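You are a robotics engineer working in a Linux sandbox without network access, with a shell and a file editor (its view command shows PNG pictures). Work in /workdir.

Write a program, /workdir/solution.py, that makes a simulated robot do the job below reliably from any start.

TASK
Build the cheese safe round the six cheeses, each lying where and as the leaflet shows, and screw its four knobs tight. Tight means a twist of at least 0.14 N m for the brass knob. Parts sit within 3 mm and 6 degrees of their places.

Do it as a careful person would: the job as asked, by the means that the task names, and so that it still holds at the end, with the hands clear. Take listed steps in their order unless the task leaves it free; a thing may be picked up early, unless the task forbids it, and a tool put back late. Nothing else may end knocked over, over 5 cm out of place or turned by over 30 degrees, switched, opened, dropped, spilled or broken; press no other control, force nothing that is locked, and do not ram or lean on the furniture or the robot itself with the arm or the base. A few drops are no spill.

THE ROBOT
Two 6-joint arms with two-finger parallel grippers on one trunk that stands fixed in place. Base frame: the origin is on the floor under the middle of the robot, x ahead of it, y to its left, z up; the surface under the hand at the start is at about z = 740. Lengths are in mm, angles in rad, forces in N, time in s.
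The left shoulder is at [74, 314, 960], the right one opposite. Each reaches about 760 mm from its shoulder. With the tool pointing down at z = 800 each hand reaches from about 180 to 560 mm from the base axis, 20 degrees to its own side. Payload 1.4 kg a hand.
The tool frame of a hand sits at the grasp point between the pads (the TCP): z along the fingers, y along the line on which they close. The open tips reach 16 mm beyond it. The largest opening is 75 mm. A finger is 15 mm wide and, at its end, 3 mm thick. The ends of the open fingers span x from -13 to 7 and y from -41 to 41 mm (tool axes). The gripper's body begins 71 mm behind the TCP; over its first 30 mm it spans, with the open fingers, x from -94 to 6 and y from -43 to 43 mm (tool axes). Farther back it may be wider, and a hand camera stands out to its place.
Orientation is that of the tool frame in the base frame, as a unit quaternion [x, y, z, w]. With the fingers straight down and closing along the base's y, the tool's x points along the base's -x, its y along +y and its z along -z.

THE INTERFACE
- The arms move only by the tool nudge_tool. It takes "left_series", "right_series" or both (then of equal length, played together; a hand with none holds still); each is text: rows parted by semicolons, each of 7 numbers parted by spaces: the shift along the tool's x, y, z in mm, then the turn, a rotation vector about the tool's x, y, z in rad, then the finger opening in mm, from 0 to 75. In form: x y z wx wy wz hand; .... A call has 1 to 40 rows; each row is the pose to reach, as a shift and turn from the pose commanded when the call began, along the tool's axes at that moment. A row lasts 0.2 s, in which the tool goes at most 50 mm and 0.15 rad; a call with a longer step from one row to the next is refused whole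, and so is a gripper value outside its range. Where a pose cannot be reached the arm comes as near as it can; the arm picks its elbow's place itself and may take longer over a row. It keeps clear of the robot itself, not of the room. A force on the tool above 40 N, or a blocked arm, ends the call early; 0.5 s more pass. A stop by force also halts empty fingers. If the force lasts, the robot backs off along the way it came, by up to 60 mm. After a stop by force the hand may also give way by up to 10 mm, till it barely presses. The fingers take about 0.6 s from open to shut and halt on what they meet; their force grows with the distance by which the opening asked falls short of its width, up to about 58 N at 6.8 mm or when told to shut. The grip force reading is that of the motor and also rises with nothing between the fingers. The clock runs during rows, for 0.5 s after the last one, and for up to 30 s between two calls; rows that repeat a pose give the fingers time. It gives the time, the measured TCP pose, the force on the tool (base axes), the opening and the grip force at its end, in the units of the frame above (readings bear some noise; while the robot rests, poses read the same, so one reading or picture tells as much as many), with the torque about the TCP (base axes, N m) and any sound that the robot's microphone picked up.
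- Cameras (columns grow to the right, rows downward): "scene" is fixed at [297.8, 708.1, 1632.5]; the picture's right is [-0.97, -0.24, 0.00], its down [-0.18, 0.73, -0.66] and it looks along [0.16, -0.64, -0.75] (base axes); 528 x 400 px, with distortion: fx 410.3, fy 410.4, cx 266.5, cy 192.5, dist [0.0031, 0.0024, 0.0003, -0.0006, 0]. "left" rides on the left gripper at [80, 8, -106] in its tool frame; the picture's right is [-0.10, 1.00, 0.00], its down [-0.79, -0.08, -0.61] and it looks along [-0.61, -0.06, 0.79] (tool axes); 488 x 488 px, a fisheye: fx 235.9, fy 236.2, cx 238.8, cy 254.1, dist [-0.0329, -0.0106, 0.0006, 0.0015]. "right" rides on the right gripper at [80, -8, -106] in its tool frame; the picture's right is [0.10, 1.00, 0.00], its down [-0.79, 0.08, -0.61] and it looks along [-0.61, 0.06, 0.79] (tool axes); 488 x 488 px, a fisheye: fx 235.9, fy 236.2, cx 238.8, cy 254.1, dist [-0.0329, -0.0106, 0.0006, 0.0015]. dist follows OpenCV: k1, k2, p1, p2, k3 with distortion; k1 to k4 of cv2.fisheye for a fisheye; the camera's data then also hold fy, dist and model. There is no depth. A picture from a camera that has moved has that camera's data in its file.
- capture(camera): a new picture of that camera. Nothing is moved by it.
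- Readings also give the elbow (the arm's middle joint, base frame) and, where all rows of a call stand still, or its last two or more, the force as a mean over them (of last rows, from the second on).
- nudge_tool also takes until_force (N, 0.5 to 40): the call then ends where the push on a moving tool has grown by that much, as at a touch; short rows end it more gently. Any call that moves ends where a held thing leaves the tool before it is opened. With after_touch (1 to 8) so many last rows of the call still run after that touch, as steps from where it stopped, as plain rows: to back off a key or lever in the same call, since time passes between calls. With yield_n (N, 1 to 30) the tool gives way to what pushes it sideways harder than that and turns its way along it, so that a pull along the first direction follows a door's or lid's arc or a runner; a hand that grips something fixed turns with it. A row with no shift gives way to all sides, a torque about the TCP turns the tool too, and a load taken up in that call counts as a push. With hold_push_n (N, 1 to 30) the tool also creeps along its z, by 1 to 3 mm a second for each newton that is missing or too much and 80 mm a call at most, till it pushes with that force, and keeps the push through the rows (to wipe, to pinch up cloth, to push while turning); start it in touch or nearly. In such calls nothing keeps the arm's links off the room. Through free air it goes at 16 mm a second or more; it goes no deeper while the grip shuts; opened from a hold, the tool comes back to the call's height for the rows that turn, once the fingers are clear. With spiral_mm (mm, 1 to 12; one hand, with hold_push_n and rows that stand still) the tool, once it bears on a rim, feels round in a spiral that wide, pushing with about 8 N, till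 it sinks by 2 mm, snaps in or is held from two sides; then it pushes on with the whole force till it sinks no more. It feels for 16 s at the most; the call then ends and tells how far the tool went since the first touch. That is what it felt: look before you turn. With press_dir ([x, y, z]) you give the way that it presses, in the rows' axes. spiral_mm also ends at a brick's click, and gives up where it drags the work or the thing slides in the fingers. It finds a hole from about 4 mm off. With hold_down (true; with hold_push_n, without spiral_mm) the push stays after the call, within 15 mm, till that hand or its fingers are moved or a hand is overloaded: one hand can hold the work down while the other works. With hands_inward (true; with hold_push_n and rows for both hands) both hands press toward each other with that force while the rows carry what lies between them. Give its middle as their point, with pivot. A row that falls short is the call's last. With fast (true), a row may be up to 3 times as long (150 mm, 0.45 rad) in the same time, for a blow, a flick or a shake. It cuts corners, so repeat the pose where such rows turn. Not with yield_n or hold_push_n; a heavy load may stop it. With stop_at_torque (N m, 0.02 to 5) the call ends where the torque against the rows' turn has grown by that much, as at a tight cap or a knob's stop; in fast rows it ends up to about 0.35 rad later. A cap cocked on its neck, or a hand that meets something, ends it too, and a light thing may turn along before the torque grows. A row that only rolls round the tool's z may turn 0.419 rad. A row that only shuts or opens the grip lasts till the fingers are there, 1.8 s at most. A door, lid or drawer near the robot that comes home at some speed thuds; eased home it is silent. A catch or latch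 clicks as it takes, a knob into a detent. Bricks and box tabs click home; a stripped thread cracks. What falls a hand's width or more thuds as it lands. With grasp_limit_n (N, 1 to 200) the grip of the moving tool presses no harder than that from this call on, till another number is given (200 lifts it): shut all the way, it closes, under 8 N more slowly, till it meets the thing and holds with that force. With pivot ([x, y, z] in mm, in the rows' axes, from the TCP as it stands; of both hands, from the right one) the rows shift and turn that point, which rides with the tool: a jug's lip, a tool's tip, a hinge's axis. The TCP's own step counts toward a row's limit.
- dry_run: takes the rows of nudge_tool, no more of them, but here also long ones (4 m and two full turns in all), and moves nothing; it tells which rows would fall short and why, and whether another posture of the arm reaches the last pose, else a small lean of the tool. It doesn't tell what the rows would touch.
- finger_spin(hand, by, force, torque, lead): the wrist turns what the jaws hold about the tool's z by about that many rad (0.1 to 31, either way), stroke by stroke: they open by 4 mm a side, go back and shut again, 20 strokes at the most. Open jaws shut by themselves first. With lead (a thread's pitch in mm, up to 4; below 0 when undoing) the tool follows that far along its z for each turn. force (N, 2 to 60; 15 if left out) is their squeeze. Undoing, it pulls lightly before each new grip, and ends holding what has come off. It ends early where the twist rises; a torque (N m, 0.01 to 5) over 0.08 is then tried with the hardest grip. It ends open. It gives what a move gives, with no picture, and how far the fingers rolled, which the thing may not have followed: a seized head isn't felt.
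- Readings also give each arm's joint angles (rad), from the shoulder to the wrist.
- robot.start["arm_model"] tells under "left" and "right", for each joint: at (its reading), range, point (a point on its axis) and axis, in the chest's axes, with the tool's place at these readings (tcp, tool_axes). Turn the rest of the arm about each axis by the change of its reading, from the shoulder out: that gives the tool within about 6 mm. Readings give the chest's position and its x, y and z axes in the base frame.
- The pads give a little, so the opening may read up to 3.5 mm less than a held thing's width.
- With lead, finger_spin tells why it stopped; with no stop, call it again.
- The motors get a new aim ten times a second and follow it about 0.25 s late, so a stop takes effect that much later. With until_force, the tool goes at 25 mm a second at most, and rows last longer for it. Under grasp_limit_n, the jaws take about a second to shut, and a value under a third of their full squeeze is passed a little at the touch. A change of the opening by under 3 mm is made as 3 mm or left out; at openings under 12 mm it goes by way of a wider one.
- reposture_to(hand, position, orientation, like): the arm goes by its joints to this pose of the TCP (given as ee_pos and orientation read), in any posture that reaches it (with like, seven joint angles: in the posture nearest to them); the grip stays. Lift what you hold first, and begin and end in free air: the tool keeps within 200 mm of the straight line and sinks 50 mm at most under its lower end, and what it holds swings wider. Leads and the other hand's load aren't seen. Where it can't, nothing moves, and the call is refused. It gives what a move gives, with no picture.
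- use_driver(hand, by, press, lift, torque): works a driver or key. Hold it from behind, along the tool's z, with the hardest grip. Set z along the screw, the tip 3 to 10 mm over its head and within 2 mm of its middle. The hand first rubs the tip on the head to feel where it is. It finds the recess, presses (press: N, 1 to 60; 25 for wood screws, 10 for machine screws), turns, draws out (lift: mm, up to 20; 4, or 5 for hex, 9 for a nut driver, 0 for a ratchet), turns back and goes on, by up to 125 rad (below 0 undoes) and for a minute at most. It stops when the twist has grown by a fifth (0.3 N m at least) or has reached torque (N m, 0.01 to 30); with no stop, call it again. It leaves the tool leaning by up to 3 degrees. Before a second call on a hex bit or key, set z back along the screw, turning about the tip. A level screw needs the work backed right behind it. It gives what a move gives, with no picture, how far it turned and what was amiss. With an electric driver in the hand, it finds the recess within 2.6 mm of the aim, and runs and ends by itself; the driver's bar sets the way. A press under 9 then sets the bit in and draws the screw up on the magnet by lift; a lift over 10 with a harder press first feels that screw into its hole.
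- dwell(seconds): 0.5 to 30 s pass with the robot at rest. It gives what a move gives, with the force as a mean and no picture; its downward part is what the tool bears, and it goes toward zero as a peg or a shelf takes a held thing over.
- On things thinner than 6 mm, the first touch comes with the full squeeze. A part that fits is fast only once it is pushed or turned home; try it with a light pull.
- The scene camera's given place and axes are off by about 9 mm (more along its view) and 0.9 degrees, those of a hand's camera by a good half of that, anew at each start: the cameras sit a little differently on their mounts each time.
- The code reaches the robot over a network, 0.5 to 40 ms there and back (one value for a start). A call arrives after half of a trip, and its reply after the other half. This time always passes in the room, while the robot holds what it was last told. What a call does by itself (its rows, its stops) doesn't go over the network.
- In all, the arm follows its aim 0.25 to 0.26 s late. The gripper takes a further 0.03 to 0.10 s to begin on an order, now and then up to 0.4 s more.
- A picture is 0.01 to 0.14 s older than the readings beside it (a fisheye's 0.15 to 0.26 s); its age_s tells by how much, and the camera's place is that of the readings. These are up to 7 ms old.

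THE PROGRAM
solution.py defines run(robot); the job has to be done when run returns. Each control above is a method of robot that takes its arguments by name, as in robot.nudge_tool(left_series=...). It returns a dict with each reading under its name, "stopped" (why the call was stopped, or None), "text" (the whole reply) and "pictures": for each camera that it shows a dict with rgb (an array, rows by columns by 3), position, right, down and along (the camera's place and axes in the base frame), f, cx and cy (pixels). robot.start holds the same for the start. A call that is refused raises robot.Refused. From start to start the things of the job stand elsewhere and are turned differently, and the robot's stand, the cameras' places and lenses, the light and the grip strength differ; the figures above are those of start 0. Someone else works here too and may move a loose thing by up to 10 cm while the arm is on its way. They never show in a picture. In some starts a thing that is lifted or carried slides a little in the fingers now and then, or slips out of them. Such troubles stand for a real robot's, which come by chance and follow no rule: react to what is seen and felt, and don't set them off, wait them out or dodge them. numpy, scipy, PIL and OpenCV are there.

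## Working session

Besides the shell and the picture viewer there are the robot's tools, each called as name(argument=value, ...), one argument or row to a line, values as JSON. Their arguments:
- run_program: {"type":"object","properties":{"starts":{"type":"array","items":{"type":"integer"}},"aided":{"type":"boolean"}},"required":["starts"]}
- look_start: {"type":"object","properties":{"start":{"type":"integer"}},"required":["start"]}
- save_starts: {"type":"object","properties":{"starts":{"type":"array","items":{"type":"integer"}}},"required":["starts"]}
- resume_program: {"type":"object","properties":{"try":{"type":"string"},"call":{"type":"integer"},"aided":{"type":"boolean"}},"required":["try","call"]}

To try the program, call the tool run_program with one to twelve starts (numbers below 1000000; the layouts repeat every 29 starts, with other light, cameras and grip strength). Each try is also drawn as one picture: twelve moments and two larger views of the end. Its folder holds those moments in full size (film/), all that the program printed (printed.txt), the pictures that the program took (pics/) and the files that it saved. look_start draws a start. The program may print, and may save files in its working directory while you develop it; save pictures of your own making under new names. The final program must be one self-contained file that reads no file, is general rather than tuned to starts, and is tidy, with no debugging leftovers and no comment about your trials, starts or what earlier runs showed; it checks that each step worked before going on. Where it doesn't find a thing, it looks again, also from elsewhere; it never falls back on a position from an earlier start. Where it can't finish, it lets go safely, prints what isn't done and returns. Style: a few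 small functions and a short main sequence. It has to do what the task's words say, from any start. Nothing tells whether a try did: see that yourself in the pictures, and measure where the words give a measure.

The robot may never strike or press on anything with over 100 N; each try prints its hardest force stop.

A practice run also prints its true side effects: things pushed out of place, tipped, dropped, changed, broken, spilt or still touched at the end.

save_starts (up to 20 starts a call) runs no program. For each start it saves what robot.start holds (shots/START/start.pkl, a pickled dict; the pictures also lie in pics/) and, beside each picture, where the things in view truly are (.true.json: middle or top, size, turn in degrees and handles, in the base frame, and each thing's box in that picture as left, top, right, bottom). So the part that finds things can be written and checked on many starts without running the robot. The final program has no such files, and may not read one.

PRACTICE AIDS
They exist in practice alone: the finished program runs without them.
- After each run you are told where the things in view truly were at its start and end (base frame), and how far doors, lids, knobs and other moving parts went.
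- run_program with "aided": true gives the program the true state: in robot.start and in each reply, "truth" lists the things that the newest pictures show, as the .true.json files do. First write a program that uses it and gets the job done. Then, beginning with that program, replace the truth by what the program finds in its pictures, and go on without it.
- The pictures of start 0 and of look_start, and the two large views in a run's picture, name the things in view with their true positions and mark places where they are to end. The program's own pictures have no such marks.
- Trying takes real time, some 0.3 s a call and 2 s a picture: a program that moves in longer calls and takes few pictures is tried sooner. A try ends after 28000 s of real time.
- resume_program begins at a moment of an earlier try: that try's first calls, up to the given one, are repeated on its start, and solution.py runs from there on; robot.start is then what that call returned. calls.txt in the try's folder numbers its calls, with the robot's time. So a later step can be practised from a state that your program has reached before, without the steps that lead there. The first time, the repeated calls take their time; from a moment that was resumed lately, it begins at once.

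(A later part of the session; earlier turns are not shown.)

```bash
cd /workdir && cat src/g_job.py
```

```text
# ---------------------------------------------------------------- the work place

THREAD = 6.0  # how high a knob sits on its stud before it is turned
PLACES = {  # in the base's frame, in the leaflet's order
    "pyramid": [flat(0, 0, BASE_TOP)], "white": [flat(-52, 0, BASE_TOP)], "yellow": [flat(52, 0, BASE_TOP)],
    "shelf": [flat(0, 0, BASE_TOP)], "heart": [flat(-52, 0, BASE_TOP + SHELF_TOP)],
    "log": [flat(0, 0, BASE_TOP + SHELF_TOP)], "square": [flat(52, 0, BASE_TOP + SHELF_TOP)],
    "post": [flat(*corner, BASE_TOP, k * np.pi / 2) for k, corner in enumerate(CORNERS)],
    "short": [flat(x, 0, BASE_TOP, np.pi / 2) for x in (-100, 100)], "long": [flat(0, y, BASE_TOP) for y in (-75, 75)],
    "roof": [flat(0, 0, BASE_TOP + POST_HEIGHT)],
    "knob": [flat(*corner, BASE_TOP + POST_HEIGHT + ROOF_THICK + THREAD) for corner in CORNERS]}


class Job:
    """The arms, the things, the room round them, and how far the work has come."""

    def __init__(self, robot):
        self.belief = Belief()
        self.arms = self.left, self.right = [Arm(robot, self.belief, hand) for hand in SIDE]
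        kinds = ("base", "roof", "shelf", "post rack", "panel rack", *CHEESES) + ("knob", "post") * 4 + PANELS * 2
        self.things = self.belief.things = [Frame(self.belief, kind) for kind in kinds]
        self.base, self.roof, self.shelf, post_rack, self.rack = self.things[:5]
        for post, x in zip(self.all("post"), POST_SLOTS):
            post.put(post_rack, flat(x, 0, POST_RACK_TOP), spread(0.5, 0.5, 0.5, 0.7, 0.7, 2))
        for panel, y in zip(self.all("short") + self.all("long"), PANEL_SLOTS):
            panel.put(self.rack, flat(0, y, 6), spread(1, 0.5, 0.5, 1, 0.2, 0.3))
        self.slots = {t: [(t.parent, t.local())] for t in self.things if t.parent}
        self.table = self.fixed = self.site = self.rack_home = None
        self.unchecked, self.checks, self.askew, self.tight = set(), Counter(), set(), set()

    def all(self, *kinds):
        return [t for t in self.things if t.kind in kinds]

    def on_table(self):
        return [t for t in self.things if t.known and t.parent is None]

    def standing(self):
        return [t for t in self.belief.bodies() if t.parent not in self.arms]

    def missing(self):
        return [t for t in self.things if not t.known]

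    def fallen(self):
        """The parts that have come to lie on their sides or on something, the uppermost first."""
        return sorted((t for t in self.on_table() if t.kind in PLACES
                       and (t.tilt() > UPRIGHT or t.pose()[2, 3] + t.shape.low[2] > TABLE + 3)), key=lambda t: -t.top())

    def map_room(self, table):
        """Notes where the table is, and keeps the hands off the leaflet, the wall and the robot's shoulders."""
        x, y = np.moveaxis(GRID, 2, 0)
        tall = (~table & (x > np.percentile(x[table], 35))) | (np.hypot(x - 65, np.abs(y) - 300) < 66)
        self.table = self.belief.table = table
        self.fixed = np.int16(np.kron(np.where(tall, 1100, TABLE), np.ones((int(CELL),) * 2)))

    def terrain(self, *without, built=False):
        """The room without some things; if asked, with the safe as it will stand once it is built."""
        bodies = [(t.shape, t.pose()) for t in self.standing() if t not in without]
        return Terrain(self.fixed, bodies + [(self.roof.shape, self.site @ PLACES["roof"][0])] * built)

    def go(self, arm, T):
        arm.follow(route(arm, T, self.terrain()))
        note("  LAG", arm.lag()) if np.linalg.norm(arm.lag()) > 7 else 0
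        arm.check_lag()

    def park(self, arm):
        if gap(arm.pose(), parking(arm))[0] > 30:
            self.go(arm, parking(arm))

    def make_way(self, arm):
        self.park(self.right if arm is self.left else self.left)

    def catch_up(self):
        """Sets the arms' models back to the present after work on older pictures."""
        for arm in self.arms:
            arm.read(arm.reply)


def parking(arm):
    return pose((300, 500 * arm.side, 1010), tool_frame(0.5 * arm.side, 0.2))


# ---------------------------------------------------------------- looking

VIEWS = (((420, 60, 1070), -9, 30, 0), ((400, 170, 1020), -50, 25, 10), ((340, 60, 990), 14, 8, -8),
         ((330, 330, 1010), 6, 10, 0), ((440, 380, 1010), -6, 32, 0), ((390, 430, 1000), -75, 15, 20))
SPOTS = [(x, y, TABLE) for x in (270, 480, 680) for y in (-100, 150, -350, 400)]


def sweep(arm, T):
    """Goes to a pose high over the table."""
    arm.follow(np.linspace(ik(arm.side, arm.aim), arm.joints_for(T), 20))


def overview(arm):
    for (x, y, z), yaw, tilt, lean in VIEWS:
        frame = tool_frame(yaw * arm.side * DEG, tilt * DEG, lean * arm.side * DEG)
        sweep(arm, pose((x, y * arm.side - 40, z), frame))
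        yield arm.look()
    sweep(arm, parking(arm))


def calibrate(job, pictures):
    """Learns the errors of one arm and its camera from how its pictures show the fingers and the base."""
    parts = pictures[0].arm.parts
    best_fit(pictures[0].recall(), parts, 12, 0.8)
    for picture in pictures:
        find([job.base], [picture], 0.5, sigma=lying(30, 8))
        if job.base.known:
            return [best_fit(picture.recall(), parts + [job.base], 8) for picture in pictures]
    raise Hopeless("the base is nowhere to be seen")


def survey(job):
    """Photographs the table with both hands, calibrates them on the base, and finds the things."""
    sweep(job.left, parking(job.left))
    right, left = list(overview(job.right)), list(overview(job.left))
    calibrate(job, right)
    calibrate(job, left)
    for picture in right:
        best_fit(picture.recall(), [job.base], 8)
    for least, *kinds in (0.5, "roof", "shelf"), (0.5, "post rack"), (0.5, "panel rack"), (0.62, *SMALL), (0.55, *SMALL):
        find([t for t in job.missing() if t.kind in kinds], right + left, least)
    job.map_room(Overhead(right + left).table_top(job.on_table()))
    job.site = job.base.pose()
    job.catch_up()
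    note("MISSING", [t.kind for t in job.missing()])


def view(job, spot, count, far):
    """Moves the handier arm to look at a spot from several sides, and gives a picture from each."""
    tools = np.array([pose(spot, tool_frame(yaw * DEG, tilt * DEG)) @ pose((-24, 0, -far))
                      for yaw in range(0, 360, 20) for tilt in range(-15, 46, 15)])
    terrain, eyes = job.terrain(), tools[:, :3] @ (80, 0, -106, 1)
    slant = np.abs(np.linalg.norm(unit(eyes - spot)[:, :2], axis=1) - 0.5) + (eyes[:, 0] < TRUNK[1, 0] + 10)
    blind = np.exp(-terrain.clearance(np.linspace(eyes, spot + 15 * EZ, 40, axis=1)[:, :33]) / 8)
    costs = {arm: awkwardness(arm, tools, 75, 0, terrain) + 2 * slant + 3 * (blind + bool(arm.held)) for arm in job.arms}
    arm, cost = min(costs.items(), key=lambda option: option[1].min())
    job.make_way(arm)
    for _ in range(count):
        if np.isfinite(cost.min()):
            job.go(arm, tools[cost.argmin()])
            cost += 2 * np.exp(-np.sum((eyes - eyes[cost.argmin()]) ** 2, 1) / 150 ** 2)
            yield arm.look()


def seats(job, thing):
    """Where a thing belongs, as pairs of what it stands in and its pose there."""
    options = job.slots.get(thing, []) + [(job.base, T) for T in PLACES.get(thing.kind, [])]
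    return [(parent, T) for parent, T in options if parent.known]


def adopt(job, thing):
    """Notes what a found thing stands on, if it is upright on the table, in its slot or about in its place."""
    for parent, seat in seats(job, thing) + [(None, flat(*thing.pose()[:2, 3], TABLE - thing.shape.low[2]))]:
        T = inv(parent.pose()) @ thing.pose() if parent else thing.pose()
        x, y, z = apply(inv(seat), T[:3, 3])
        if thing.tilt() < UPRIGHT and abs(x) < (30 if thing.kind in PANELS else 10) and abs(y) < 10 and -10 < z < 4:
            return thing.put(parent, flat(*T[:2, 3], seat[2, 3], yaw_of(T)), lying(1, 1.5))


def look_for(job, thing, spot, close):
    """Looks for a thing round a spot, from afar or from close by, and tells whether it was found."""
    def guesses(overhead, thing, count):
        former = [thing.pose()] * close + thing.trail + [parent.pose() @ T for parent, T in seats(job, thing)]
        far = np.where(job.table, np.linalg.norm(GRID - spot[:2], axis=2), np.inf)
        if thing.trail and thing.kind in PLACES:
            new = overhead.anywhere(thing, 4 if thing.kind == "knob" else 3, far < (60 if close else 280))
            if not close and np.allclose(spot[:2], thing.trail[-1][:2, 3]):  # it may lie on something of its own colour
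                count, reach = (90, 85) if thing.kind in SMALL else (20, 200)
                new += overhead.anywhere(thing, count, (overhead.ground > TABLE) * np.exp(-(far / reach) ** 2))
        else:
            new = overhead.standing(thing, count)
        return new + [Guess(T, spread(3, 3, 2, 3, 3, 4), 0.03) for T in former]
    pictures = []
    for picture in view(job, spot, 2 + close, 85 + np.ptp(thing.shape.box, axis=0).max() / 2 if close else 217):
        fit(picture, picture.arm.parts + [t for t in job.on_table() if t is not thing])
        pictures.append(picture)
    checkpoint(job, "look#")
    find([thing], pictures, 0.5 if close else 0.35, guesses)
    snap(pictures[-1].recall(), [thing] * thing.known + pictures[-1].arm.parts) if pictures else 0
    job.catch_up()
    note("SEARCH", thing.kind, np.round(spot), "close" * close, *[brief(thing.pose()), thing.tilt() / DEG] * thing.known)
    return thing.known


def search(job, thing):
    """Looks for a missing thing: where it was last, and then all over the table."""
    last = [np.append(T[:2, 3], heights(job.standing())[cells(T[:3, 3])]) for T in thing.trail[::-1]]
    others = sorted(np.array(SPOTS), key=lambda spot: np.linalg.norm(spot - (last + SPOTS)[0]))
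    for spot in last + others + last:
        if look_for(job, thing, spot, False) and look_for(job, thing, thing.middle(), True):
            return adopt(job, thing)
    raise Hopeless("the %s is nowhere to be seen" % thing.kind)


def match_up(picture, thing, *others, enough=0.68):
    """Fits things to a picture, allowing that the first has shifted; tells how well it and its riders matched."""
    arm, belief, group = picture.arm, thing.belief, thing.with_riders()
    loose = thing.parent if "rack" in str(getattr(thing.parent, "kind", "")) else thing
    sigma, jolts = lying(6, 4), np.random.default_rng(0).normal(size=(7, 6)) * np.c_[[0, 1, 1, 1, 2, 2, 2]]
    if thing is arm.held:
        swing, sink = np.r_[0 * EY, EY], np.r_[-(arm.pose() @ PADS)[2, :3], 0 * EY]
        sigma = spread(4, 0.3, 4, 0.5, 5, 0.5)
        jolts = [k * swing for k in (0, 1.5, -1.5, 3, -3, 5, -5)] + [k * sink for k in (2, 4, 6)]
    mean, cov, results, hidden = belief.mean, belief.cov, [], edges_in_view(picture, group) < 15
    for jolt in (None, *jolts):
        belief.mean, belief.cov, start = mean, cov, 0 * mean
        if results:
            loose.loosen(sigma * np.maximum(1, np.abs(jolt)))
            belief.loosen(arm.slack, 2 * arm.SLACK * (thing is not arm.held))
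            start[loose.index] = jolt * sigma
        scores = fit(picture, [thing, *others], 9 if results else 7, jolt=start)
        match = 0.5 if hidden else overall([scores[t] for t in group if t in scores])
        results.append((match - 0.08 * bool(results), belief.mean, belief.cov, len(results), scores))
        if hidden or max(result[0] for result in results) > min(enough, 1 if len(results) < 4 and not group[1:] else 0.52):
            break
    match, belief.mean, belief.cov, width, scores = max(results, key=lambda result: result[0])
    if match < 0.3:
        belief.mean, belief.cov = mean, cov
    note("  see", arm.hand, "%.2f:" % match, *["%s %.2f/%d" % (t.kind, *v) for t, v in scores.items()], "WIDE%d %.2f" % (width, results[0][0]) if width else "", "HIDDEN" * bool(hidden))
    return match


def observe(arm, thing, *others):
    picture = arm.look()
    match = match_up(picture, thing, *others, *arm.parts)
    snap(picture, [thing, *others, *arm.parts])
    return match


def give_up_on(thing):
    thing.lose()
    raise Trouble("the %s is not where it should be" % thing.kind)


def glance(job, picture):
    """Notices if something nearby, which the picture should show well, has gone from its place."""
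    belief, eye = job.belief, picture.arm.camera.pose()[:3, 3]
    for thing in job.on_table():
        group = thing.with_riders()
        if not thing.losses and np.linalg.norm(thing.middle() - eye) < 330 and edges_in_view(picture, group) > 25:
            saved = belief.mean, belief.cov
            thing.loosen(lying(2, 2))
            match = overall(fit(picture, group).values())
            belief.mean, belief.cov = saved
            note("  glance", thing.kind, match, edges_in_view(picture, group)) if match < 0.4 else 0
            if match < 0.2:
                give_up_on(thing)


# ---------------------------------------------------------------- choosing how to move a thing

Move = namedtuple("Move", "cost arm grasp goal")
DETOUR = 9.0  # what it costs to set a thing down on the way and take it anew


def alike(kind, T):
    """All poses in which a thing looks the same as in this one."""
    n = TURNS.get(kind, 2)
    return np.array([T @ flat(0, 0, 0, 2 * np.pi * k / n) for k in range(n)])


def goals_of(job, kind):
    return np.concatenate([alike(kind, job.site @ place) for place in PLACES[kind]])


def plan_move(job, thing, goals, penalty=0.0, rise=None):
    """The easiest arm, grasp and goal by which to move a thing in one go."""
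    terrain, grasps, best = job.terrain(thing), grasps_for(thing), Move(np.inf, None, None, None)
    for arm in job.arms:
        take = grasps.taking(arm, thing.pose(), terrain)
        usable = grasps.only(np.isfinite(take))
        before = take[np.isfinite(take)] + np.reshape(penalty, (-1, 1)) + np.zeros((len(goals), 1))
        bound = before + in_parts(lambda part: usable.leaving(arm, part[:, None], rise=rise), goals)
        for chunk in np.array_split(np.argsort(bound, None), bound.size // 100 + 1):
            k, g = np.unravel_index(chunk, bound.shape) if bound.size else ([], [])
            if not len(k) or bound[k[0], g[0]] + 0.4 > best.cost or np.isinf(bound[k[0], g[0]]):
                break
            cost = before[k, g] + usable.only(g).leaving(arm, goals[k], terrain, rise)
            if cost.min() < best.cost:
                best = Move(cost.min(), arm, usable.only(g[cost.argmin()]), goals[k[cost.argmin()]])
    return best


def least_distance(distance, thing, poses):
    """The least value of a map under a thing, for each pose."""
    cloud = np.vstack([thing.shape.cloud * (k, k, 0) for k in (1, 0.5)])
    return distance[cells(placed(cloud[np.unique(cloud // 12, axis=0, return_index=True)[1]], poses))].min(-1)


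def onward_cost(job, thing, stops, goals):
    """What it would cost to bring a thing from each of some places to one of its goals."""
    def cost(part):
        free = grasps.taking(arm, part) + leave
< truncated lines 297-314 >
... - goals[0])[:, :2, 3], axis=1))[:480 * len(yaws)]]
    stops = np.random.default_rng(0).permutation(stops)[:160 * len(yaws)]
    if not len(stops):
        raise Trouble("there is no room on the table for the " + kind)
    cost = onward_cost(job, thing, stops, goals) + 60 / np.clip(least_distance(room, thing, stops), 20, 60)
    cost += np.linalg.norm(stops[:, :2, 3] - goals[0, :2, 3], axis=1) / 300
    stops = np.array([alike(kind, T) for T in stops])
    return stops.reshape(-1, 4, 4), np.repeat(cost, stops.shape[1])


def tipping_axis(T):
    """The axis of its own about which a thing in this pose has been tipped."""
    return unit(np.cross(T[2, :3], EZ)) if T[2, 2] > -0.96 else EY


def tipped(thing, stops, cost, axes, most):
    """The best places, also with the thing tipped about axes of its own: a hand may not turn far enough to right it."""
    best, angles = np.argsort(cost)[:480], np.arange(0, most, (12 if thing.kind in SMALL else 90) * DEG)
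    rests = [inv(resting(thing.shape)) @ resting(thing.shape, rot(angle * axis)) for axis in axes for angle in angles]
    poses = np.concatenate([stops[best] @ rest for rest in rests])
    tilt = np.arccos(np.clip(poses[:, 2, 2], -1, 1))
    top_ahead = 1 + poses[:, 0, 2]  # what stays on its side is easiest to right with its top toward the robot
    return poses, np.tile(cost[best], len(rests)) + 12 * tilt + 10 * (tilt > 0.8) * top_ahead


# ---------------------------------------------------------------- taking and leaving

PADS = pose(10 * EZ, rot(-35 * DEG * EY))  # what a held thing turns about; z is the camera's line of sight


def hover(job, arm, thing, grasp):
    """Brings the open fingers over a thing, and takes a close look at it."""
    root = thing if thing.parent in (None, job.base) else thing.parent
    arm.opening = grasp.width + 2 * FINGER_GAP
    for _ in range(3):
        before = thing.pose()
        job.go(arm, retreat(arm, before @ grasp.pick, max(35, thing.top() - (before @ grasp.pick)[2, 3] + 32)))
        root.loosen(lying(2, 2))
        if thing.kind in PANELS:
            thing.loosen(spread(1.5, 0.3, 0, 2, 0, 0))
        picture = arm.look()
        match = match_up(picture, thing, *[t for t in root.with_riders() if t is not thing], *arm.parts)
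        snap(picture, root.with_riders() + arm.parts)
        if match < 0.36:
            give_up_on(min(root, thing, key=lambda t: t.losses))
        glance(job, picture)
        note("  moved", brief(inv(before) @ thing.pose()))
        if gap(before, thing.pose())[0] < 9:
            break


def raise_edge(job, arm, panel, grasp):
    """Raises a lying panel's edge on the lower finger till it lies along the pads, and gives the pose it then has."""
    lean, turn = min(((rotvec((T @ grasp.pick @ inv(grasp.held))[:3, :3]), T) for T in HALF_TURNS), key=lambda o: o[0] @ o[0])
    hinge = pose(2 * panel.shape.middle - grasp.held[:3, 3])
    poses = np.array([panel.pose() @ turn @ hinge @ pose(R=rot(part * lean)) @ inv(hinge) for part in (1, 0.75, 0.5)])
    raised = poses[np.argmin(awkwardness(arm, poses @ grasp.held, arm.opening, 0, job.terrain(panel)) + (4, 2, 0))]
    note("  under", brief(inv(panel.pose() @ grasp.pick) @ arm.pose()), arm.lag(), "raise", gap(raised, panel.pose() @ turn)[1] / DEG, "of", np.linalg.norm(lean) / DEG)
    snap(arm.look(), [panel])
    arm.line(raised @ grasp.held, 4)
    panel.put(None, raised, np.zeros(6))
    snap(arm.look(), [panel])
    return raised


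def pick(job, move, thing):
    """Takes a thing up, and looks how it lies in the hand."""
    if move.arm is None:
        raise Trouble("the %s is out of reach" % thing.kind)
    arm, grasp = move.arm, move.grasp
    note("PICK", thing.kind, move.cost, arm.hand, "tilt", np.arcsin(-(thing.pose() @ grasp.pick)[2, 0]) / DEG, "w", grasp.width, brief(thing.pose())[:2], thing.tilt() / DEG, "->", brief(move.goal), np.arccos(move.goal[2, 2] * .99999) / DEG, np.arcsin(-(move.goal @ grasp.pick)[2, 0]) / DEG)
    job.make_way(arm)
    hover(job, arm, thing, grasp)
    before, racked = thing.pose(), thing.parent is job.rack
    arm.line(before @ grasp.pick)
    arm.settle(before @ grasp.pick)
    if thing.kind in PANELS and grasp.width > 8:
        before, grasp = raise_edge(job, arm, thing, grasp), grasp._replace(pick=grasp.held, width=8)
    off = inv(arm.pose()) @ before @ grasp.pick
    note("  at grasp", brief(off), "lag", arm.lag())
    arm.grip(FORCE[thing.kind])
    note("  grip", arm.width, arm.reply[arm.hand + "_grip_force"], arm.lag())
    low = arm.pose()
    if not 0.6 * grasp.width - 2 < arm.width < grasp.width + 6:
        arm.blocked.append(low)
        give_up_on(thing)
    slip = twist(np.array([off[0, 3], 0, off[2, 3], 0, rotvec(off[:3, :3])[1], 0]))
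    sigma = spread(1.2, 0.5, 0.25, 1, 1.5, 1) if thing.kind in SMALL else spread(1.5, 0.5, 1.5, 1, 2, 1)
    thing.put(arm, slip @ inv(grasp.held), sigma * (3 if thing.tilt() > UPRIGHT else 1), PADS).trail = [before]
    arm.held, arm.held_width = thing, arm.width
    job.askew.discard(thing)
    arm.line(shifted(low, LIFT.get(thing.kind, 8) * EZ), 6)
    arm.line(retreat(arm, shifted(low, LIFT.get(thing.kind, 8) * EZ), 25))
    if racked and observe(arm, *job.rack.with_riders()) < 0.45 and not arm.has_dropped():
        arm.line(low, 6)
        arm.held, arm.blocked = None, arm.blocked + [low]
        thing.put(job.rack, inv(job.rack.pose()) @ before, spread(3, 0.5, 0.5, 1, 0.2, 0.3))
        raise Trouble("the rack came up with the panel")
    observe(arm, thing)
    note("  in hand", job.belief.mean[thing.index] / spread(1, 1, 1, 1, 1, 1), "lag", arm.lag(), arm.width, arm.reply[arm.hand + "_grip_force"])
    return arm


def holding(arm, goal, height=0.0):
    """The tool pose that holds the thing in the hand at some height over its goal."""
    return shifted(goal, height * EZ) @ inv(arm.held.local())


def check_hold(job, arm, parent, local):
    """Looks at the held thing, which may have slid in the fingers, and at the place where it is to be set."""
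    thing, group = arm.held, parent.with_riders() if parent else []
    if arm.has_dropped():
        raise Trouble("the %s has slipped out of the fingers" % thing.kind)
    thing.loosen(spread(0.4, 0.1, 0.1 if thing.kind in SMALL else 0.4, 0.1, 0.4, 0.1))
    picture = arm.look()
    match = match_up(picture, thing, *arm.parts)
    if not parent:
        glance(job, picture)
    elif edges_in_view(picture, group) > 30 and match_up(picture, *group) < 0.25:
        snap(picture, [thing, *group, *arm.parts])
        give_up_on(parent)
    snap(picture, [thing, *group, *arm.parts])
    if np.any(np.abs(job.belief.mean[thing.index]) > spread(4, 4, 4, 4, 4, 4)):
        tool = holding(arm, parent.pose() @ local if parent else local)
        if np.isinf(awkwardness(arm, tool[None], arm.width + 6, 10, job.terrain())[0]):
            raise Trouble("the %s has slid too far in the fingers" % thing.kind)
    return match


def release(arm, parent, local, sigma):
    """Lets go of a thing that has come to rest about at this pose, draws the hand back and looks at it."""
    thing, arm.held = arm.held, None
    thing.put(parent, local, sigma)
    arm.open(arm.width + (7 if parent else 14))
    arm.line(retreat(arm, arm.pose(), max(35, thing.top() - arm.pose()[2, 3] + 28)))
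    if thing.tilt() > UPRIGHT:
        thing.lose()
    elif observe(arm, thing, *[t for t in (parent.with_riders() if parent else []) if t is not thing]) < 0.3:
        give_up_on(thing)
    note("  left at", brief(inv(local) @ thing.local()))


def lay(job, arm, parent, local):
    """Sets the held thing down on the table (no parent) or, with more care, on the base."""
    def goal():
        return parent.pose() @ local if parent else local
    thing, drift = arm.held, np.zeros(3)
    job.go(arm, holding(arm, goal(), DROP.get(thing.kind, 35) + 12 if parent else 30))
    check_hold(job, arm, parent, local)
    arm.line(holding(arm, goal(), 5), 8)
    if parent:
        arm.settle(holding(arm, goal(), 4))
        check_hold(job, arm, parent, local)
    for allowed in (0.8, 1.1, np.inf):
        arm.settle(holding(arm, shifted(goal(), -0.5 * drift), 2.5), 0.5, 4)
        note("  over", brief(inv(goal()) @ thing.pose()))
        arm.nudge(-3.8 * EZ, step=2)
        drift = (thing.pose() - goal())[:3, 3] * (1, 1, 0)
        note("  down", brief(inv(goal()) @ thing.pose()), "lag", arm.lag(), "tool", brief(inv(goal()) @ arm.pose()))
        if not parent or np.linalg.norm(drift) < allowed:
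            break
        arm.nudge(3.8 * EZ)
    T = inv(goal()) @ thing.pose()
    release(arm, parent, local @ flat(*T[:2, 3], 0, yaw_of(T)), lying(1.2, 2))


def set_aside(job, thing, goals, keep_free=False):
    """Moves a thing to a free spot on the table from which it can go on to one of its goals; rights it if it fell."""
    stops, cost = stopovers(job, thing, goals, keep_free)
    if thing.tilt() > UPRIGHT and thing.kind not in PANELS:
        most = thing.tilt() + (0.1 if thing.kind in SMALL else 0.8)
        stops, cost = tipped(thing, stops, cost, [tipping_axis(thing.pose())], most)
    move = plan_move(job, thing, stops, cost, 30)
    lay(job, pick(job, move, thing), None, move.goal)


def put_down(job, arm):
    """Frees a hand by setting what it holds on the table."""
    thing, hold = arm.held, inv(arm.held.local())
    axes = [hold[:3, 1], -hold[:3, 1], tipping_axis(thing.trail[-1])]
    stops, cost = tipped(thing, *stopovers(job, thing, goals_of(job, thing.kind)), axes, 3.1)
    near = np.argsort(cost + awkwardness(arm, stops @ hold, 0, 30))[:400]
    cost = cost[near] + awkwardness(arm, stops[near] @ hold, arm.width + 14, 30, job.terrain())
    if np.isinf(cost.min()):
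        raise Trouble("there is no place to set down the " + thing.kind)
    note("PUT DOWN", thing.kind, brief(stops[near[cost.argmin()]]))
    job.make_way(arm)
    lay(job, arm, None, stops[near[cost.argmin()]])


# ---------------------------------------------------------------- getting over troubles

def draw_back(job, arm):
    """Takes a hand up into free air, and notes whether it still holds its thing."""
    if arm.held and not arm.has_dropped():
        arm.grip(FORCE[arm.held.kind])
    if arm.has_dropped():
        arm.held.lose(-arm.overrun)
        arm.held = None
    if not arm.held and arm.opening == 0:
        arm.open(arm.width + 10)
    terrain, cloud = job.terrain(), hand_cloud(arm.width)
    if arm.held:
        cloud = np.vstack([cloud, apply(arm.held.local(), arm.held.shape.cloud)])
    tools = np.array([shifted(arm.pose(), h * EZ) if arm.held else above(arm.pose(), h) for h in range(0, 141, 10)])
    clear = (terrain.clearance(placed(cloud, tools), 8) > 2) | (arm.reach(tools) < 0.03)
    if clear.argmax() or np.linalg.norm(arm.lag()) > 8:
        arm.line(tools[max(clear.argmax(), 1)], 6)


def plan_drag(job, panel):
    """The arm, the tool pose and the shift by which a lying panel comes to jut out over an edge that it lies on."""
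    def level(shift):
        return apply(toppled(panel.shape, shifted(start, shift), ground)[-1], panel.shape.middle)[2]
    start, terrain, best = panel.pose(), job.terrain(panel), Move(np.inf, None, None, None)
    ground, grasps = heights([t for t in job.standing() if t is not panel]), grasps_for(panel)
    tools = np.array([pose(panel.middle() + 4 * EZ, tool_frame(yaw * DEG, tilt * DEG)) @ pose((-6, 0, -16))
                      for yaw in range(0, 360, 15) for tilt in range(0, 46, 9)])
    for shift in np.vstack([disc(far, n=12) for far in (15, 30, 45, 60, 80)]) @ np.eye(2, 3):
        way = placed(panel.shape.cloud, np.array([shifted(start, t * shift) for t in (0.4, 0.7, 1)]))
        if terrain.clearance(way, -4).min() and abs(level(shift + 15 * unit(shift)) - level(0)) < 3:
            take = min(grasps.taking(arm, shifted(start, shift), terrain).min() for arm in job.arms)
            for arm in job.arms:
                cost = sum(awkwardness(arm, T, 30, 30, terrain) for T in (tools, shifted(tools, shift)))
                cost += take + np.linalg.norm(shift) / 40
                best = min(best, Move(cost.min(), arm, tools[cost.argmin()], shift), key=lambda move: move.cost)
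    return best


def touch_down(job, arm, thing, tool):
    """Brings the fingertips down on or beside a lying thing, after a close look at it."""
    before = thing.pose()
    job.make_way(arm)
    job.go(arm, shifted(tool, 35 * EZ))
    thing.loosen(lying(2, 2))
    if observe(arm, thing) < 0.36:
        give_up_on(thing)
    arm.line(shifted(thing.pose() @ inv(before) @ tool, 3 * EZ), 7)
    free = arm.lag()[2]
    for _ in range(7):
        if arm.lag()[2] > free - 3:
            arm.nudge(-1.5 * EZ)
            note("  touch", (arm.pose() - thing.pose() @ inv(before) @ tool)[:3, 3], arm.lag(), arm.reply[arm.hand + "_wrist_force"])


def drag(job, panel):
    """Draws a lying panel along under the fingertips, till a finger can get under it."""
    _, arm, tool, shift = plan_drag(job, panel)
    if arm is None:
        raise Hopeless("a panel lies so that it can't be taken")
    note("DRAG", arm.hand, shift, _)
    arm.opening = 30.0
    touch_down(job, arm, panel, tool)
    before = arm.pose()
    arm.nudge(shift + 5 * unit(shift), step=5)
    note("  dragged", (arm.pose() - before)[:3, 3], arm.lag(), arm.reply[arm.hand + "_wrist_force"])
    panel.put(None, shifted(panel.pose(), (arm.pose() - before)[:3, 3] * (1, 1, 0)), lying(4, 4), pose(panel.middle()))
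    arm.line(shifted(arm.pose(), 40 * EZ))
    if observe(arm, panel) < 0.45:
        panel.lose()


def recover(job):
    """Finds what is lost, frees the hands, and sets what has fallen upright on the table."""
    for _ in range(12):
        if job.missing():
            search(job, job.missing()[0])
        elif job.left.held or job.right.held:
            put_down(job, job.left if job.left.held else job.right)
        elif job.fallen():
            thing = job.fallen()[0]
            make_room(job, thing)
            if thing.kind in PANELS and taking_cost(job, thing) > 12:
                drag(job, thing)
            else:
                set_aside(job, thing, goals_of(job, thing.kind))
        else:
            return
    raise Hopeless("a fallen part can't be set upright")


def report(job, trouble):
    """Tells of a trouble, after which all that stands on the base has to be checked again."""
    print("Trouble:", trouble)
    job.unchecked.update(job.things)


def persist(job, step, *args):
    """Carries out a step; after a trouble, puts things right and tries anew."""
    for attempt in range(8):
        try:
            for arm in job.arms if attempt else ():
                draw_back(job, arm)
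            recover(job)
            return step(job, *args)
        except (Trouble, job.left.robot.Refused) as trouble:
            note("TROUBLE", trouble)
            report(job, trouble)
    raise Hopeless("a step failed time and again")
```

```bash
cd /workdir && for s in 2 4 8 11; do echo "=== $s"; grep -E "EXP|SEARCH|DRAG|under|dragged|PICK|TROUBLE|Traceback|PRINT" runs/049_start$s/notes.txt | uniq | sed 's/array//g; s/  */ /g' | cut -c1-140 | awk -v s=$s 's!=2 || NR>29' | head -34; done
```

```text
=== 2
[ 188 556] TROUBLE the long is out of reach
[ 188 556] EXP NOT DONE a step failed time and again
[ 188 556] PICK long 1.91 left tilt 30.03 w 8 [562.3 159.5] 0.39 -> [383.2 8.9 890. 0. 0. -67.7] 0.26 30.0
[ 201 594] EXP DROP long 11 [535. 122.6 816.9 -0.1 0.7 -72.8]
[ 206 602] SEARCH long [535. 123. 767.] [480.1 108.5 754.4 60.8 77.3 92.5] 84.57
[ 212 646] SEARCH long [530. 127. 760.] close
[ 216 667] SEARCH long [563. 156. 760.] [ 476.7 399.1 757.7 -7.5 10.3 -122.9] 10.44
[ 222 684] SEARCH long [486. 395. 811.] close
[ 226 697] SEARCH long [480. 150. 740.] 
[ 230 712] SEARCH long [535. 123. 767.] [474.3 124.5 763.6 60.5 81.5 81.7] 89.9
[ 236 757] SEARCH long [526. 140. 764.] close
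[ 240 777] SEARCH long [563. 156. 760.] [ 479.1 401. 759.3 -7.5 11.3 -123.1] 11.09
[ 246 795] SEARCH long [488. 396. 812.] close
[ 247 795] EXP TRUE [] [ 409. -144. 818.]
[ 247 795] EXP NOT DONE the long is nowhere to be seen
=== 4
[ 27 51] PICK short 1.89 left tilt 29.69 w 8 [425.4 208.5] 0.64 -> [410.4 17.9 890. 0. 0. -15.3] 0.26 30.0
[ 39 101] EXP DROP short 20 [414.6 127.3 845.3 6.1 9.8 -46.2]
[ 45 115] SEARCH short [415. 127. 761.] [462.2 227.4 743.1 -4.2 5.7 87. ] 6.4
[ 52 163] SEARCH short [463. 233. 797.] close [516.3 243. 760. -0.1 0. 91.2] 0.11
[ 53 163] EXP TRUE [(([373., 151., 783.]), [739.0, 826.0], -88.0), (([465., 209., 800.]), [746.0, 854.0], -88.0)] [516. 243. 814.]
[ 53 163] PICK short 15.99 left tilt 9.9 w 8 [516.3 243. ] 0.11 -> [342. 437. 740. 0. 0. 60.] 0.26 9.99
[ 69 205] TROUBLE something is in the way of the left hand
[ 76 218] TROUBLE stopped in row 3 (left hand): the force on the tool passed its limit at 45 N (the readings are from after the stop); the c
[ 79 224] TROUBLE stopped in row 12 (left hand): the held thing left the tool; the commanded pose is now the measured one
[ 84 232] SEARCH short [298. 395. 740.] [291.2 421.9 743.9 90. -1. -1. ] 90.0
[ 90 279] SEARCH short [290. 368. 744.] close [291.5 422. 743.2 90. -1.7 -0.4] 90.03
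[ 90 279] EXP NOT DONE a panel lies so that it can't be taken
[ 90 279] PICK short 2.93 left tilt 29.87 w 8 [464.9 209.1] 0.29 -> [362.5 -21.2 890. 0. 0. -19.4] 0.26 30.0
[ 103 317] EXP DROP short 7 [428.4 205.3 850.5 -0.4 3.3 -84.8]
[ 108 326] SEARCH short [428. 205. 760.] [444.2 217.2 760.1 -0. -0. 92.5] 0.06
[ 114 370] SEARCH short [444. 217. 814.] close [443.9 217.2 760.3 -0.1 -0.2 92.4] 0.17
[ 115 370] EXP TRUE [(([374., 152., 783.]), [739.0, 827.0], -89.0), (([444., 216., 814.]), [760.0, 868.0], -87.0)] [444. 217. 814.]
[ 115 370] PICK short 5.78 left tilt 29.98 w 8 [443.9 217.2] 0.17 -> [573. 374. 740. 0. 0. 180.] 0.26 30.0
[ 134 410] EXP OK
[ 134 410] PICK long 2.56 left tilt 20.25 w 8 [503. 210.9] 0.53 -> [349.3 42.8 890. 0. 0. 153.2] 0.26 20.0
[ 136 416] TROUBLE the panel rack is not where it should be
[ 140 427] SEARCH panel rack [484. 211. 740.] [484.4 211.9 740.4 -0.4 0.4 -89.5] 0.52
[ 146 447] SEARCH panel rack [484. 212. 750.] close [484.3 211.2 740.2 -0.4 0.4 -89.3] 0.48
[ 146 447] PICK long 12.72 right tilt 68.68 w 8.0 [501.8 210.7] 8.66 -> [402.8 -26.9 890. 0. 0. 97.9] 0.26 70.0
[ 149 470] TROUBLE the long is not where it should be
[ 154 486] SEARCH long [500. 213. 760.] [402.6 218.8 763.7 68.8 69.8 69.8] 89.9
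[ 160 530] SEARCH long [457. 219. 764.] close [407.1 220.5 761.4 67.4 68.7 70.1] 88.32
[ 160 530] DRAG left [-53.15 -30.69 0. ] 12.56
[ 171 560] dragged [-39.95 -30.02 0.69] [-18.01 -2.83 -4.56] [1.3, 2.2, 6.4]
[ 177 571] SEARCH long [386. 203. 740.] [499.3 210.1 743.1 -12.5 8.4 -90. ] 13.54
[ 183 616] SEARCH long [512. 213. 796.] close [504. 208.2 747.3 -5.9 3.4 -87.5] 6.14
[ 183 616] PICK long 3.94 left tilt 30.2 w 8 [504. 208.2] 0.23 -> [391.8 37. 890. 0. 0. -53.3] 0.26 30.0
[ 195 644] TROUBLE the rack came up with the panel
[ 197 646] PICK long 4.56 left tilt 19.69 w 8 [517.2 194.1] 0.51 -> [372.2 7. 890. 0. 0. 171.7] 0.26 19.98
=== 8
[ 27 50] PICK short 2.86 left tilt 29.89 w 8 [445.5 201.9] 0.52 -> [330.5 83.8 890. 0. 0. 75.6] 0.26 30.0
[ 39 98] EXP DROP short 8 [ 416.7 171.7 840. -9.1 -0.2 -119.7]
[ 44 111] SEARCH short [417. 172. 740.] [430. 187. 759.7 -0. -0. 70.1] 0.05
[ 50 153] SEARCH short [430. 187. 814.] close [429.3 186.7 760.1 -0.4 0.2 70.2] 0.41
[ 51 153] EXP TRUE [(([430., 185., 814.]), [760.0, 868.0], -110.0), (([485., 192., 800.]), [746.0, 854.0], -103.0)] [429. 187. 814.]
[ 51 153] PICK short 5.72 left tilt 19.64 w 8 [429.3 186.7] 0.41 -> [489. 437. 740. 0. 0. -30.] 0.26 20.0
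[ 69 197] EXP OK
[ 69 197] PICK short 2.24 left tilt 30.24 w 8 [483.7 193.7] 0.32 -> [345.6 -35. 890. 0. 0. -28.5] 0.26 30.0
[ 81 215] EXP DROP short 19 [414.2 102.1 843.8 9.7 11.8 -64.8]
[ 87 230] SEARCH short [414. 102. 740.] [467.9 127.7 764. 61.5 -79.7 -80. ] 89.74
[ 94 283] SEARCH short [416. 141. 764.] close [466.4 125.8 762.9 61. -78.9 -80.3] 88.89
[ 95 283] EXP TRUE [(([486., 440., 794.]), [740.0, 848.0], 150.0), (([413., 141., 765.]), [760.0, 770.0], -104.0)] [414. 139. 764.]
[ 95 283] PICK short 14.33 right tilt -5.02 w 25.41 [466.4 125.8] 88.89 -> [ 489. -613. 740. 0. 0. 0.] 0.26 82.0
[ 102 315] under [ 0.3 0.7 0.2 -0. 0.1 0. ] [0.34 0.31 0.59] raise 25.0 of 50.0
[ 106 321] TROUBLE the short is not where it should be
[ 112 338] SEARCH short [468. 132. 760.] [470.6 137.1 764. 59.3 -82.7 -82.9] 89.86
[ 118 384] SEARCH short [419. 154. 764.] close [470. 137.1 762.5 58.4 -81.8 -83.5] 88.68
[ 118 384] PICK short 21.64 right tilt -4.82 w 25.41 [470. 137.1] 88.68 -> [ 489. -613. 740. 0. 0. 0.] 0.26 82.0
[ 125 413] under [ 0.1 0.4 0.3 -0.1 0.2 0.1] [-0.38 0.48 1.28] raise 50.0 of 50.0
[ 129 422] TROUBLE the short is not where it should be
[ 136 440] SEARCH short [479. 159. 760.] [380.4 194.1 764.4 78.8 51.8 51.7] 90.08
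[ 142 484] SEARCH short [430. 173. 764.] close [379.5 194.1 764.1 79. 52.4 51.5] 90.56
[ 142 484] PICK post 5.45 right tilt 29.92 w 26.0 [340.3 154.6] 0.1 -> [ 300. -277. 755. 0. 0. -60.] 0.26 30.0
[ 161 536] DRAG left [ 0. 81.83 0. ] 9.49
[ 170 558] dragged [ 3.79 75.42 0.11] [-3.97 10.51 -4.56] [0.2, -2.7, 5.3]
[ 172 560] PICK post 6.08 left tilt 20.61 w 26.0 [317.8 303. ] 0.62 -> [ 279. -130. 755. 0. 0. 120.] 0.26 20.0
[ 190 592] PICK short 11.53 left tilt -0.35 w 18.43 [381.1 251.9] 90.53 -> [258. 164. 740. 0. 0. -60.] 0.26 -0.0
[ 193 604] under [-0.4 0.2 -0.4 0.2 0.1 0.1] [ 0.41 -0.43 -0.08] raise 30.0 of 40.0
[ 212 634] EXP OK
[ 212 634] PICK long 3.36 left tilt 29.89 w 8 [520.6 182.9] 0.29 -> [447.6 106.1 890. 0. 0. -75. ] 0.26 29.97
[ 224 650] EXP DROP long 13 [507.2 167.5 821.3 2.4 0.4 -96.1]
[ 229 659] SEARCH long [507. 167. 760.] [ 522.6 183.9 746.1 -0.6 0.5 -103.6] 0.64
[ 235 702] SEARCH long [523. 184. 800.] close [ 523.2 184.4 745.7 -0.5 0.2 -103.6] 0.49
[ 236 702] EXP TRUE [(([522., 185., 800.]), [746.0, 854.0], -103.0), (([559., 175., 800.]), [746.0, 854.0], -103.0)] [523. 184. 800.]
=== 11
[ 27 51] PICK short 2.19 left tilt 20.16 w 8 [457.1 312.4] 0.95 -> [349.1 87.3 890. 0. 0. 93.9] 0.26 20.0
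[ 41 102] EXP DROP short 9 [ 410.7 264.9 915. -2.7 -2.3 -110.6]
[ 46 115] SEARCH short [411. 265. 740.] [396.5 334.7 742.1 48.3 51. 81.7] 63.54
[ 52 160] SEARCH short [445. 337. 766.] close [395.9 335.4 742.1 48.1 51.2 81.8] 63.54
[ 53 160] EXP TRUE [(([445., 338., 767.]), [739.0, 795.0], -87.0), (([502., 314., 800.]), [746.0, 854.0], -88.0)] [444. 338. 766.]
[ 53 160] PICK short 5.99 left tilt 19.73 w 8 [494.8 313.8] 0.64 -> [ 279. -172. 740. 0. 0. 90.] 0.26 20.0
[ 73 212] PICK short 13.84 left tilt 20.29 w 25.41 [395.9 335.3] 63.54 -> [ 321. -172. 740. -0. -0. -90.] 0.26 82.0
[ 79 226] under [-0.7 -0.1 0.6 -0. -0.1 0.1] [-0.34 0.21 0.06] raise 37.5 of 50.0
[ 91 248] TROUBLE something is in the way of the left hand
[ 99 266] TROUBLE something is in the way of the left hand
[ 112 287] TROUBLE the short is not where it should be
[ 116 296] SEARCH short [451. 518. 740.] [393. 429.8 767.7 33.1 123.9 97.4] 103.55
[ 122 343] SEARCH short [420. 475. 755.] close [392.1 430.6 767.8 33.3 124. 97.5] 103.56
[ 122 343] DRAG left [-7.67 13.29 0. ] 8.26
[ 130 370] dragged [-2.21 10.69 -1.13] [-8.03 6.7 -5.01] [-0.3, -2.0, 8.0]
[ 132 371] PICK short 14.78 left tilt -17.52 w 25.41 [392.2 434.5] 103.32 -> [279. 206. 740. -0. -0. -90.] 0.26 12.7
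[ 136 381] under [ 0.3 0.2 -0.5 -0.2 -0.1 -0.1] [ 0.32 0.67 -0.94] raise 37.5 of 50.0
[ 140 388] TROUBLE the short is not where it should be
[ 145 397] SEARCH short [444. 526. 740.] [398.2 449.5 764. 33.8 121.3 99.4] 101.35
[ 151 443] SEARCH short [426. 495. 753.] close [397.9 448.9 763.2 33.9 120.9 99.6] 101.06
[ 151 443] PICK short 16.46 left tilt -0.01 w 25.41 [397.9 448.9] 101.06 -> [279. 206. 740. -0. -0. -90.] 0.26 -0.0
[ 155 464] under [-0.3 0.4 -0.5 0. -0.1 0. ] [ 0.88 -0.15 -0.79] raise 37.5 of 50.0
[ 159 470] TROUBLE the short is not where it should be
[ 164 480] SEARCH short [453. 539. 740.] [455.7 551.4 743.9 87.9 -23. -23. ] 90.0
[ 170 525] SEARCH short [429. 504. 744.] close [455.5 550.5 743.8 87.8 -23.1 -23. ] 89.99
[ 170 525] EXP NOT DONE a panel lies so that it can't be taken
[ 170 525] PICK long 3.5 left tilt 19.61 w 8 [531.4 314.7] 0.48 -> [449.9 107. 890. 0. 0. 139. ] 0.26 20.0
[ 184 562] EXP DROP long 6 [503.9 291.6 834.3 -3. -0.8 -95.8]
[ 189 572] SEARCH long [504. 292. 760.] [706.1 274.4 741.4 55.9 -83. -68.3] 92.03
[ 195 614] SEARCH long [653. 285. 740.] close [536.3 312.2 744. 68.4 70.5 70.6] 89.93
[ 196 614] EXP TRUE [(([548., 311., 808.]), [759.0, 856.0], -88.0), (([578., 316., 800.]), [746.0, 854.0], -88.0)] [590. 314. 744.]
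[ 196 614] EXP NOT DONE a panel lies so that it can't be taken
[ 196 614] PICK long 4.65 left tilt 19.71 w 8 [571.5 314.6] 0.77 -> [376.4 56.8 890. 0. 0. 93.3] 0.26 19.98
[ 199 639] TROUBLE something is in the way of the left hand
```

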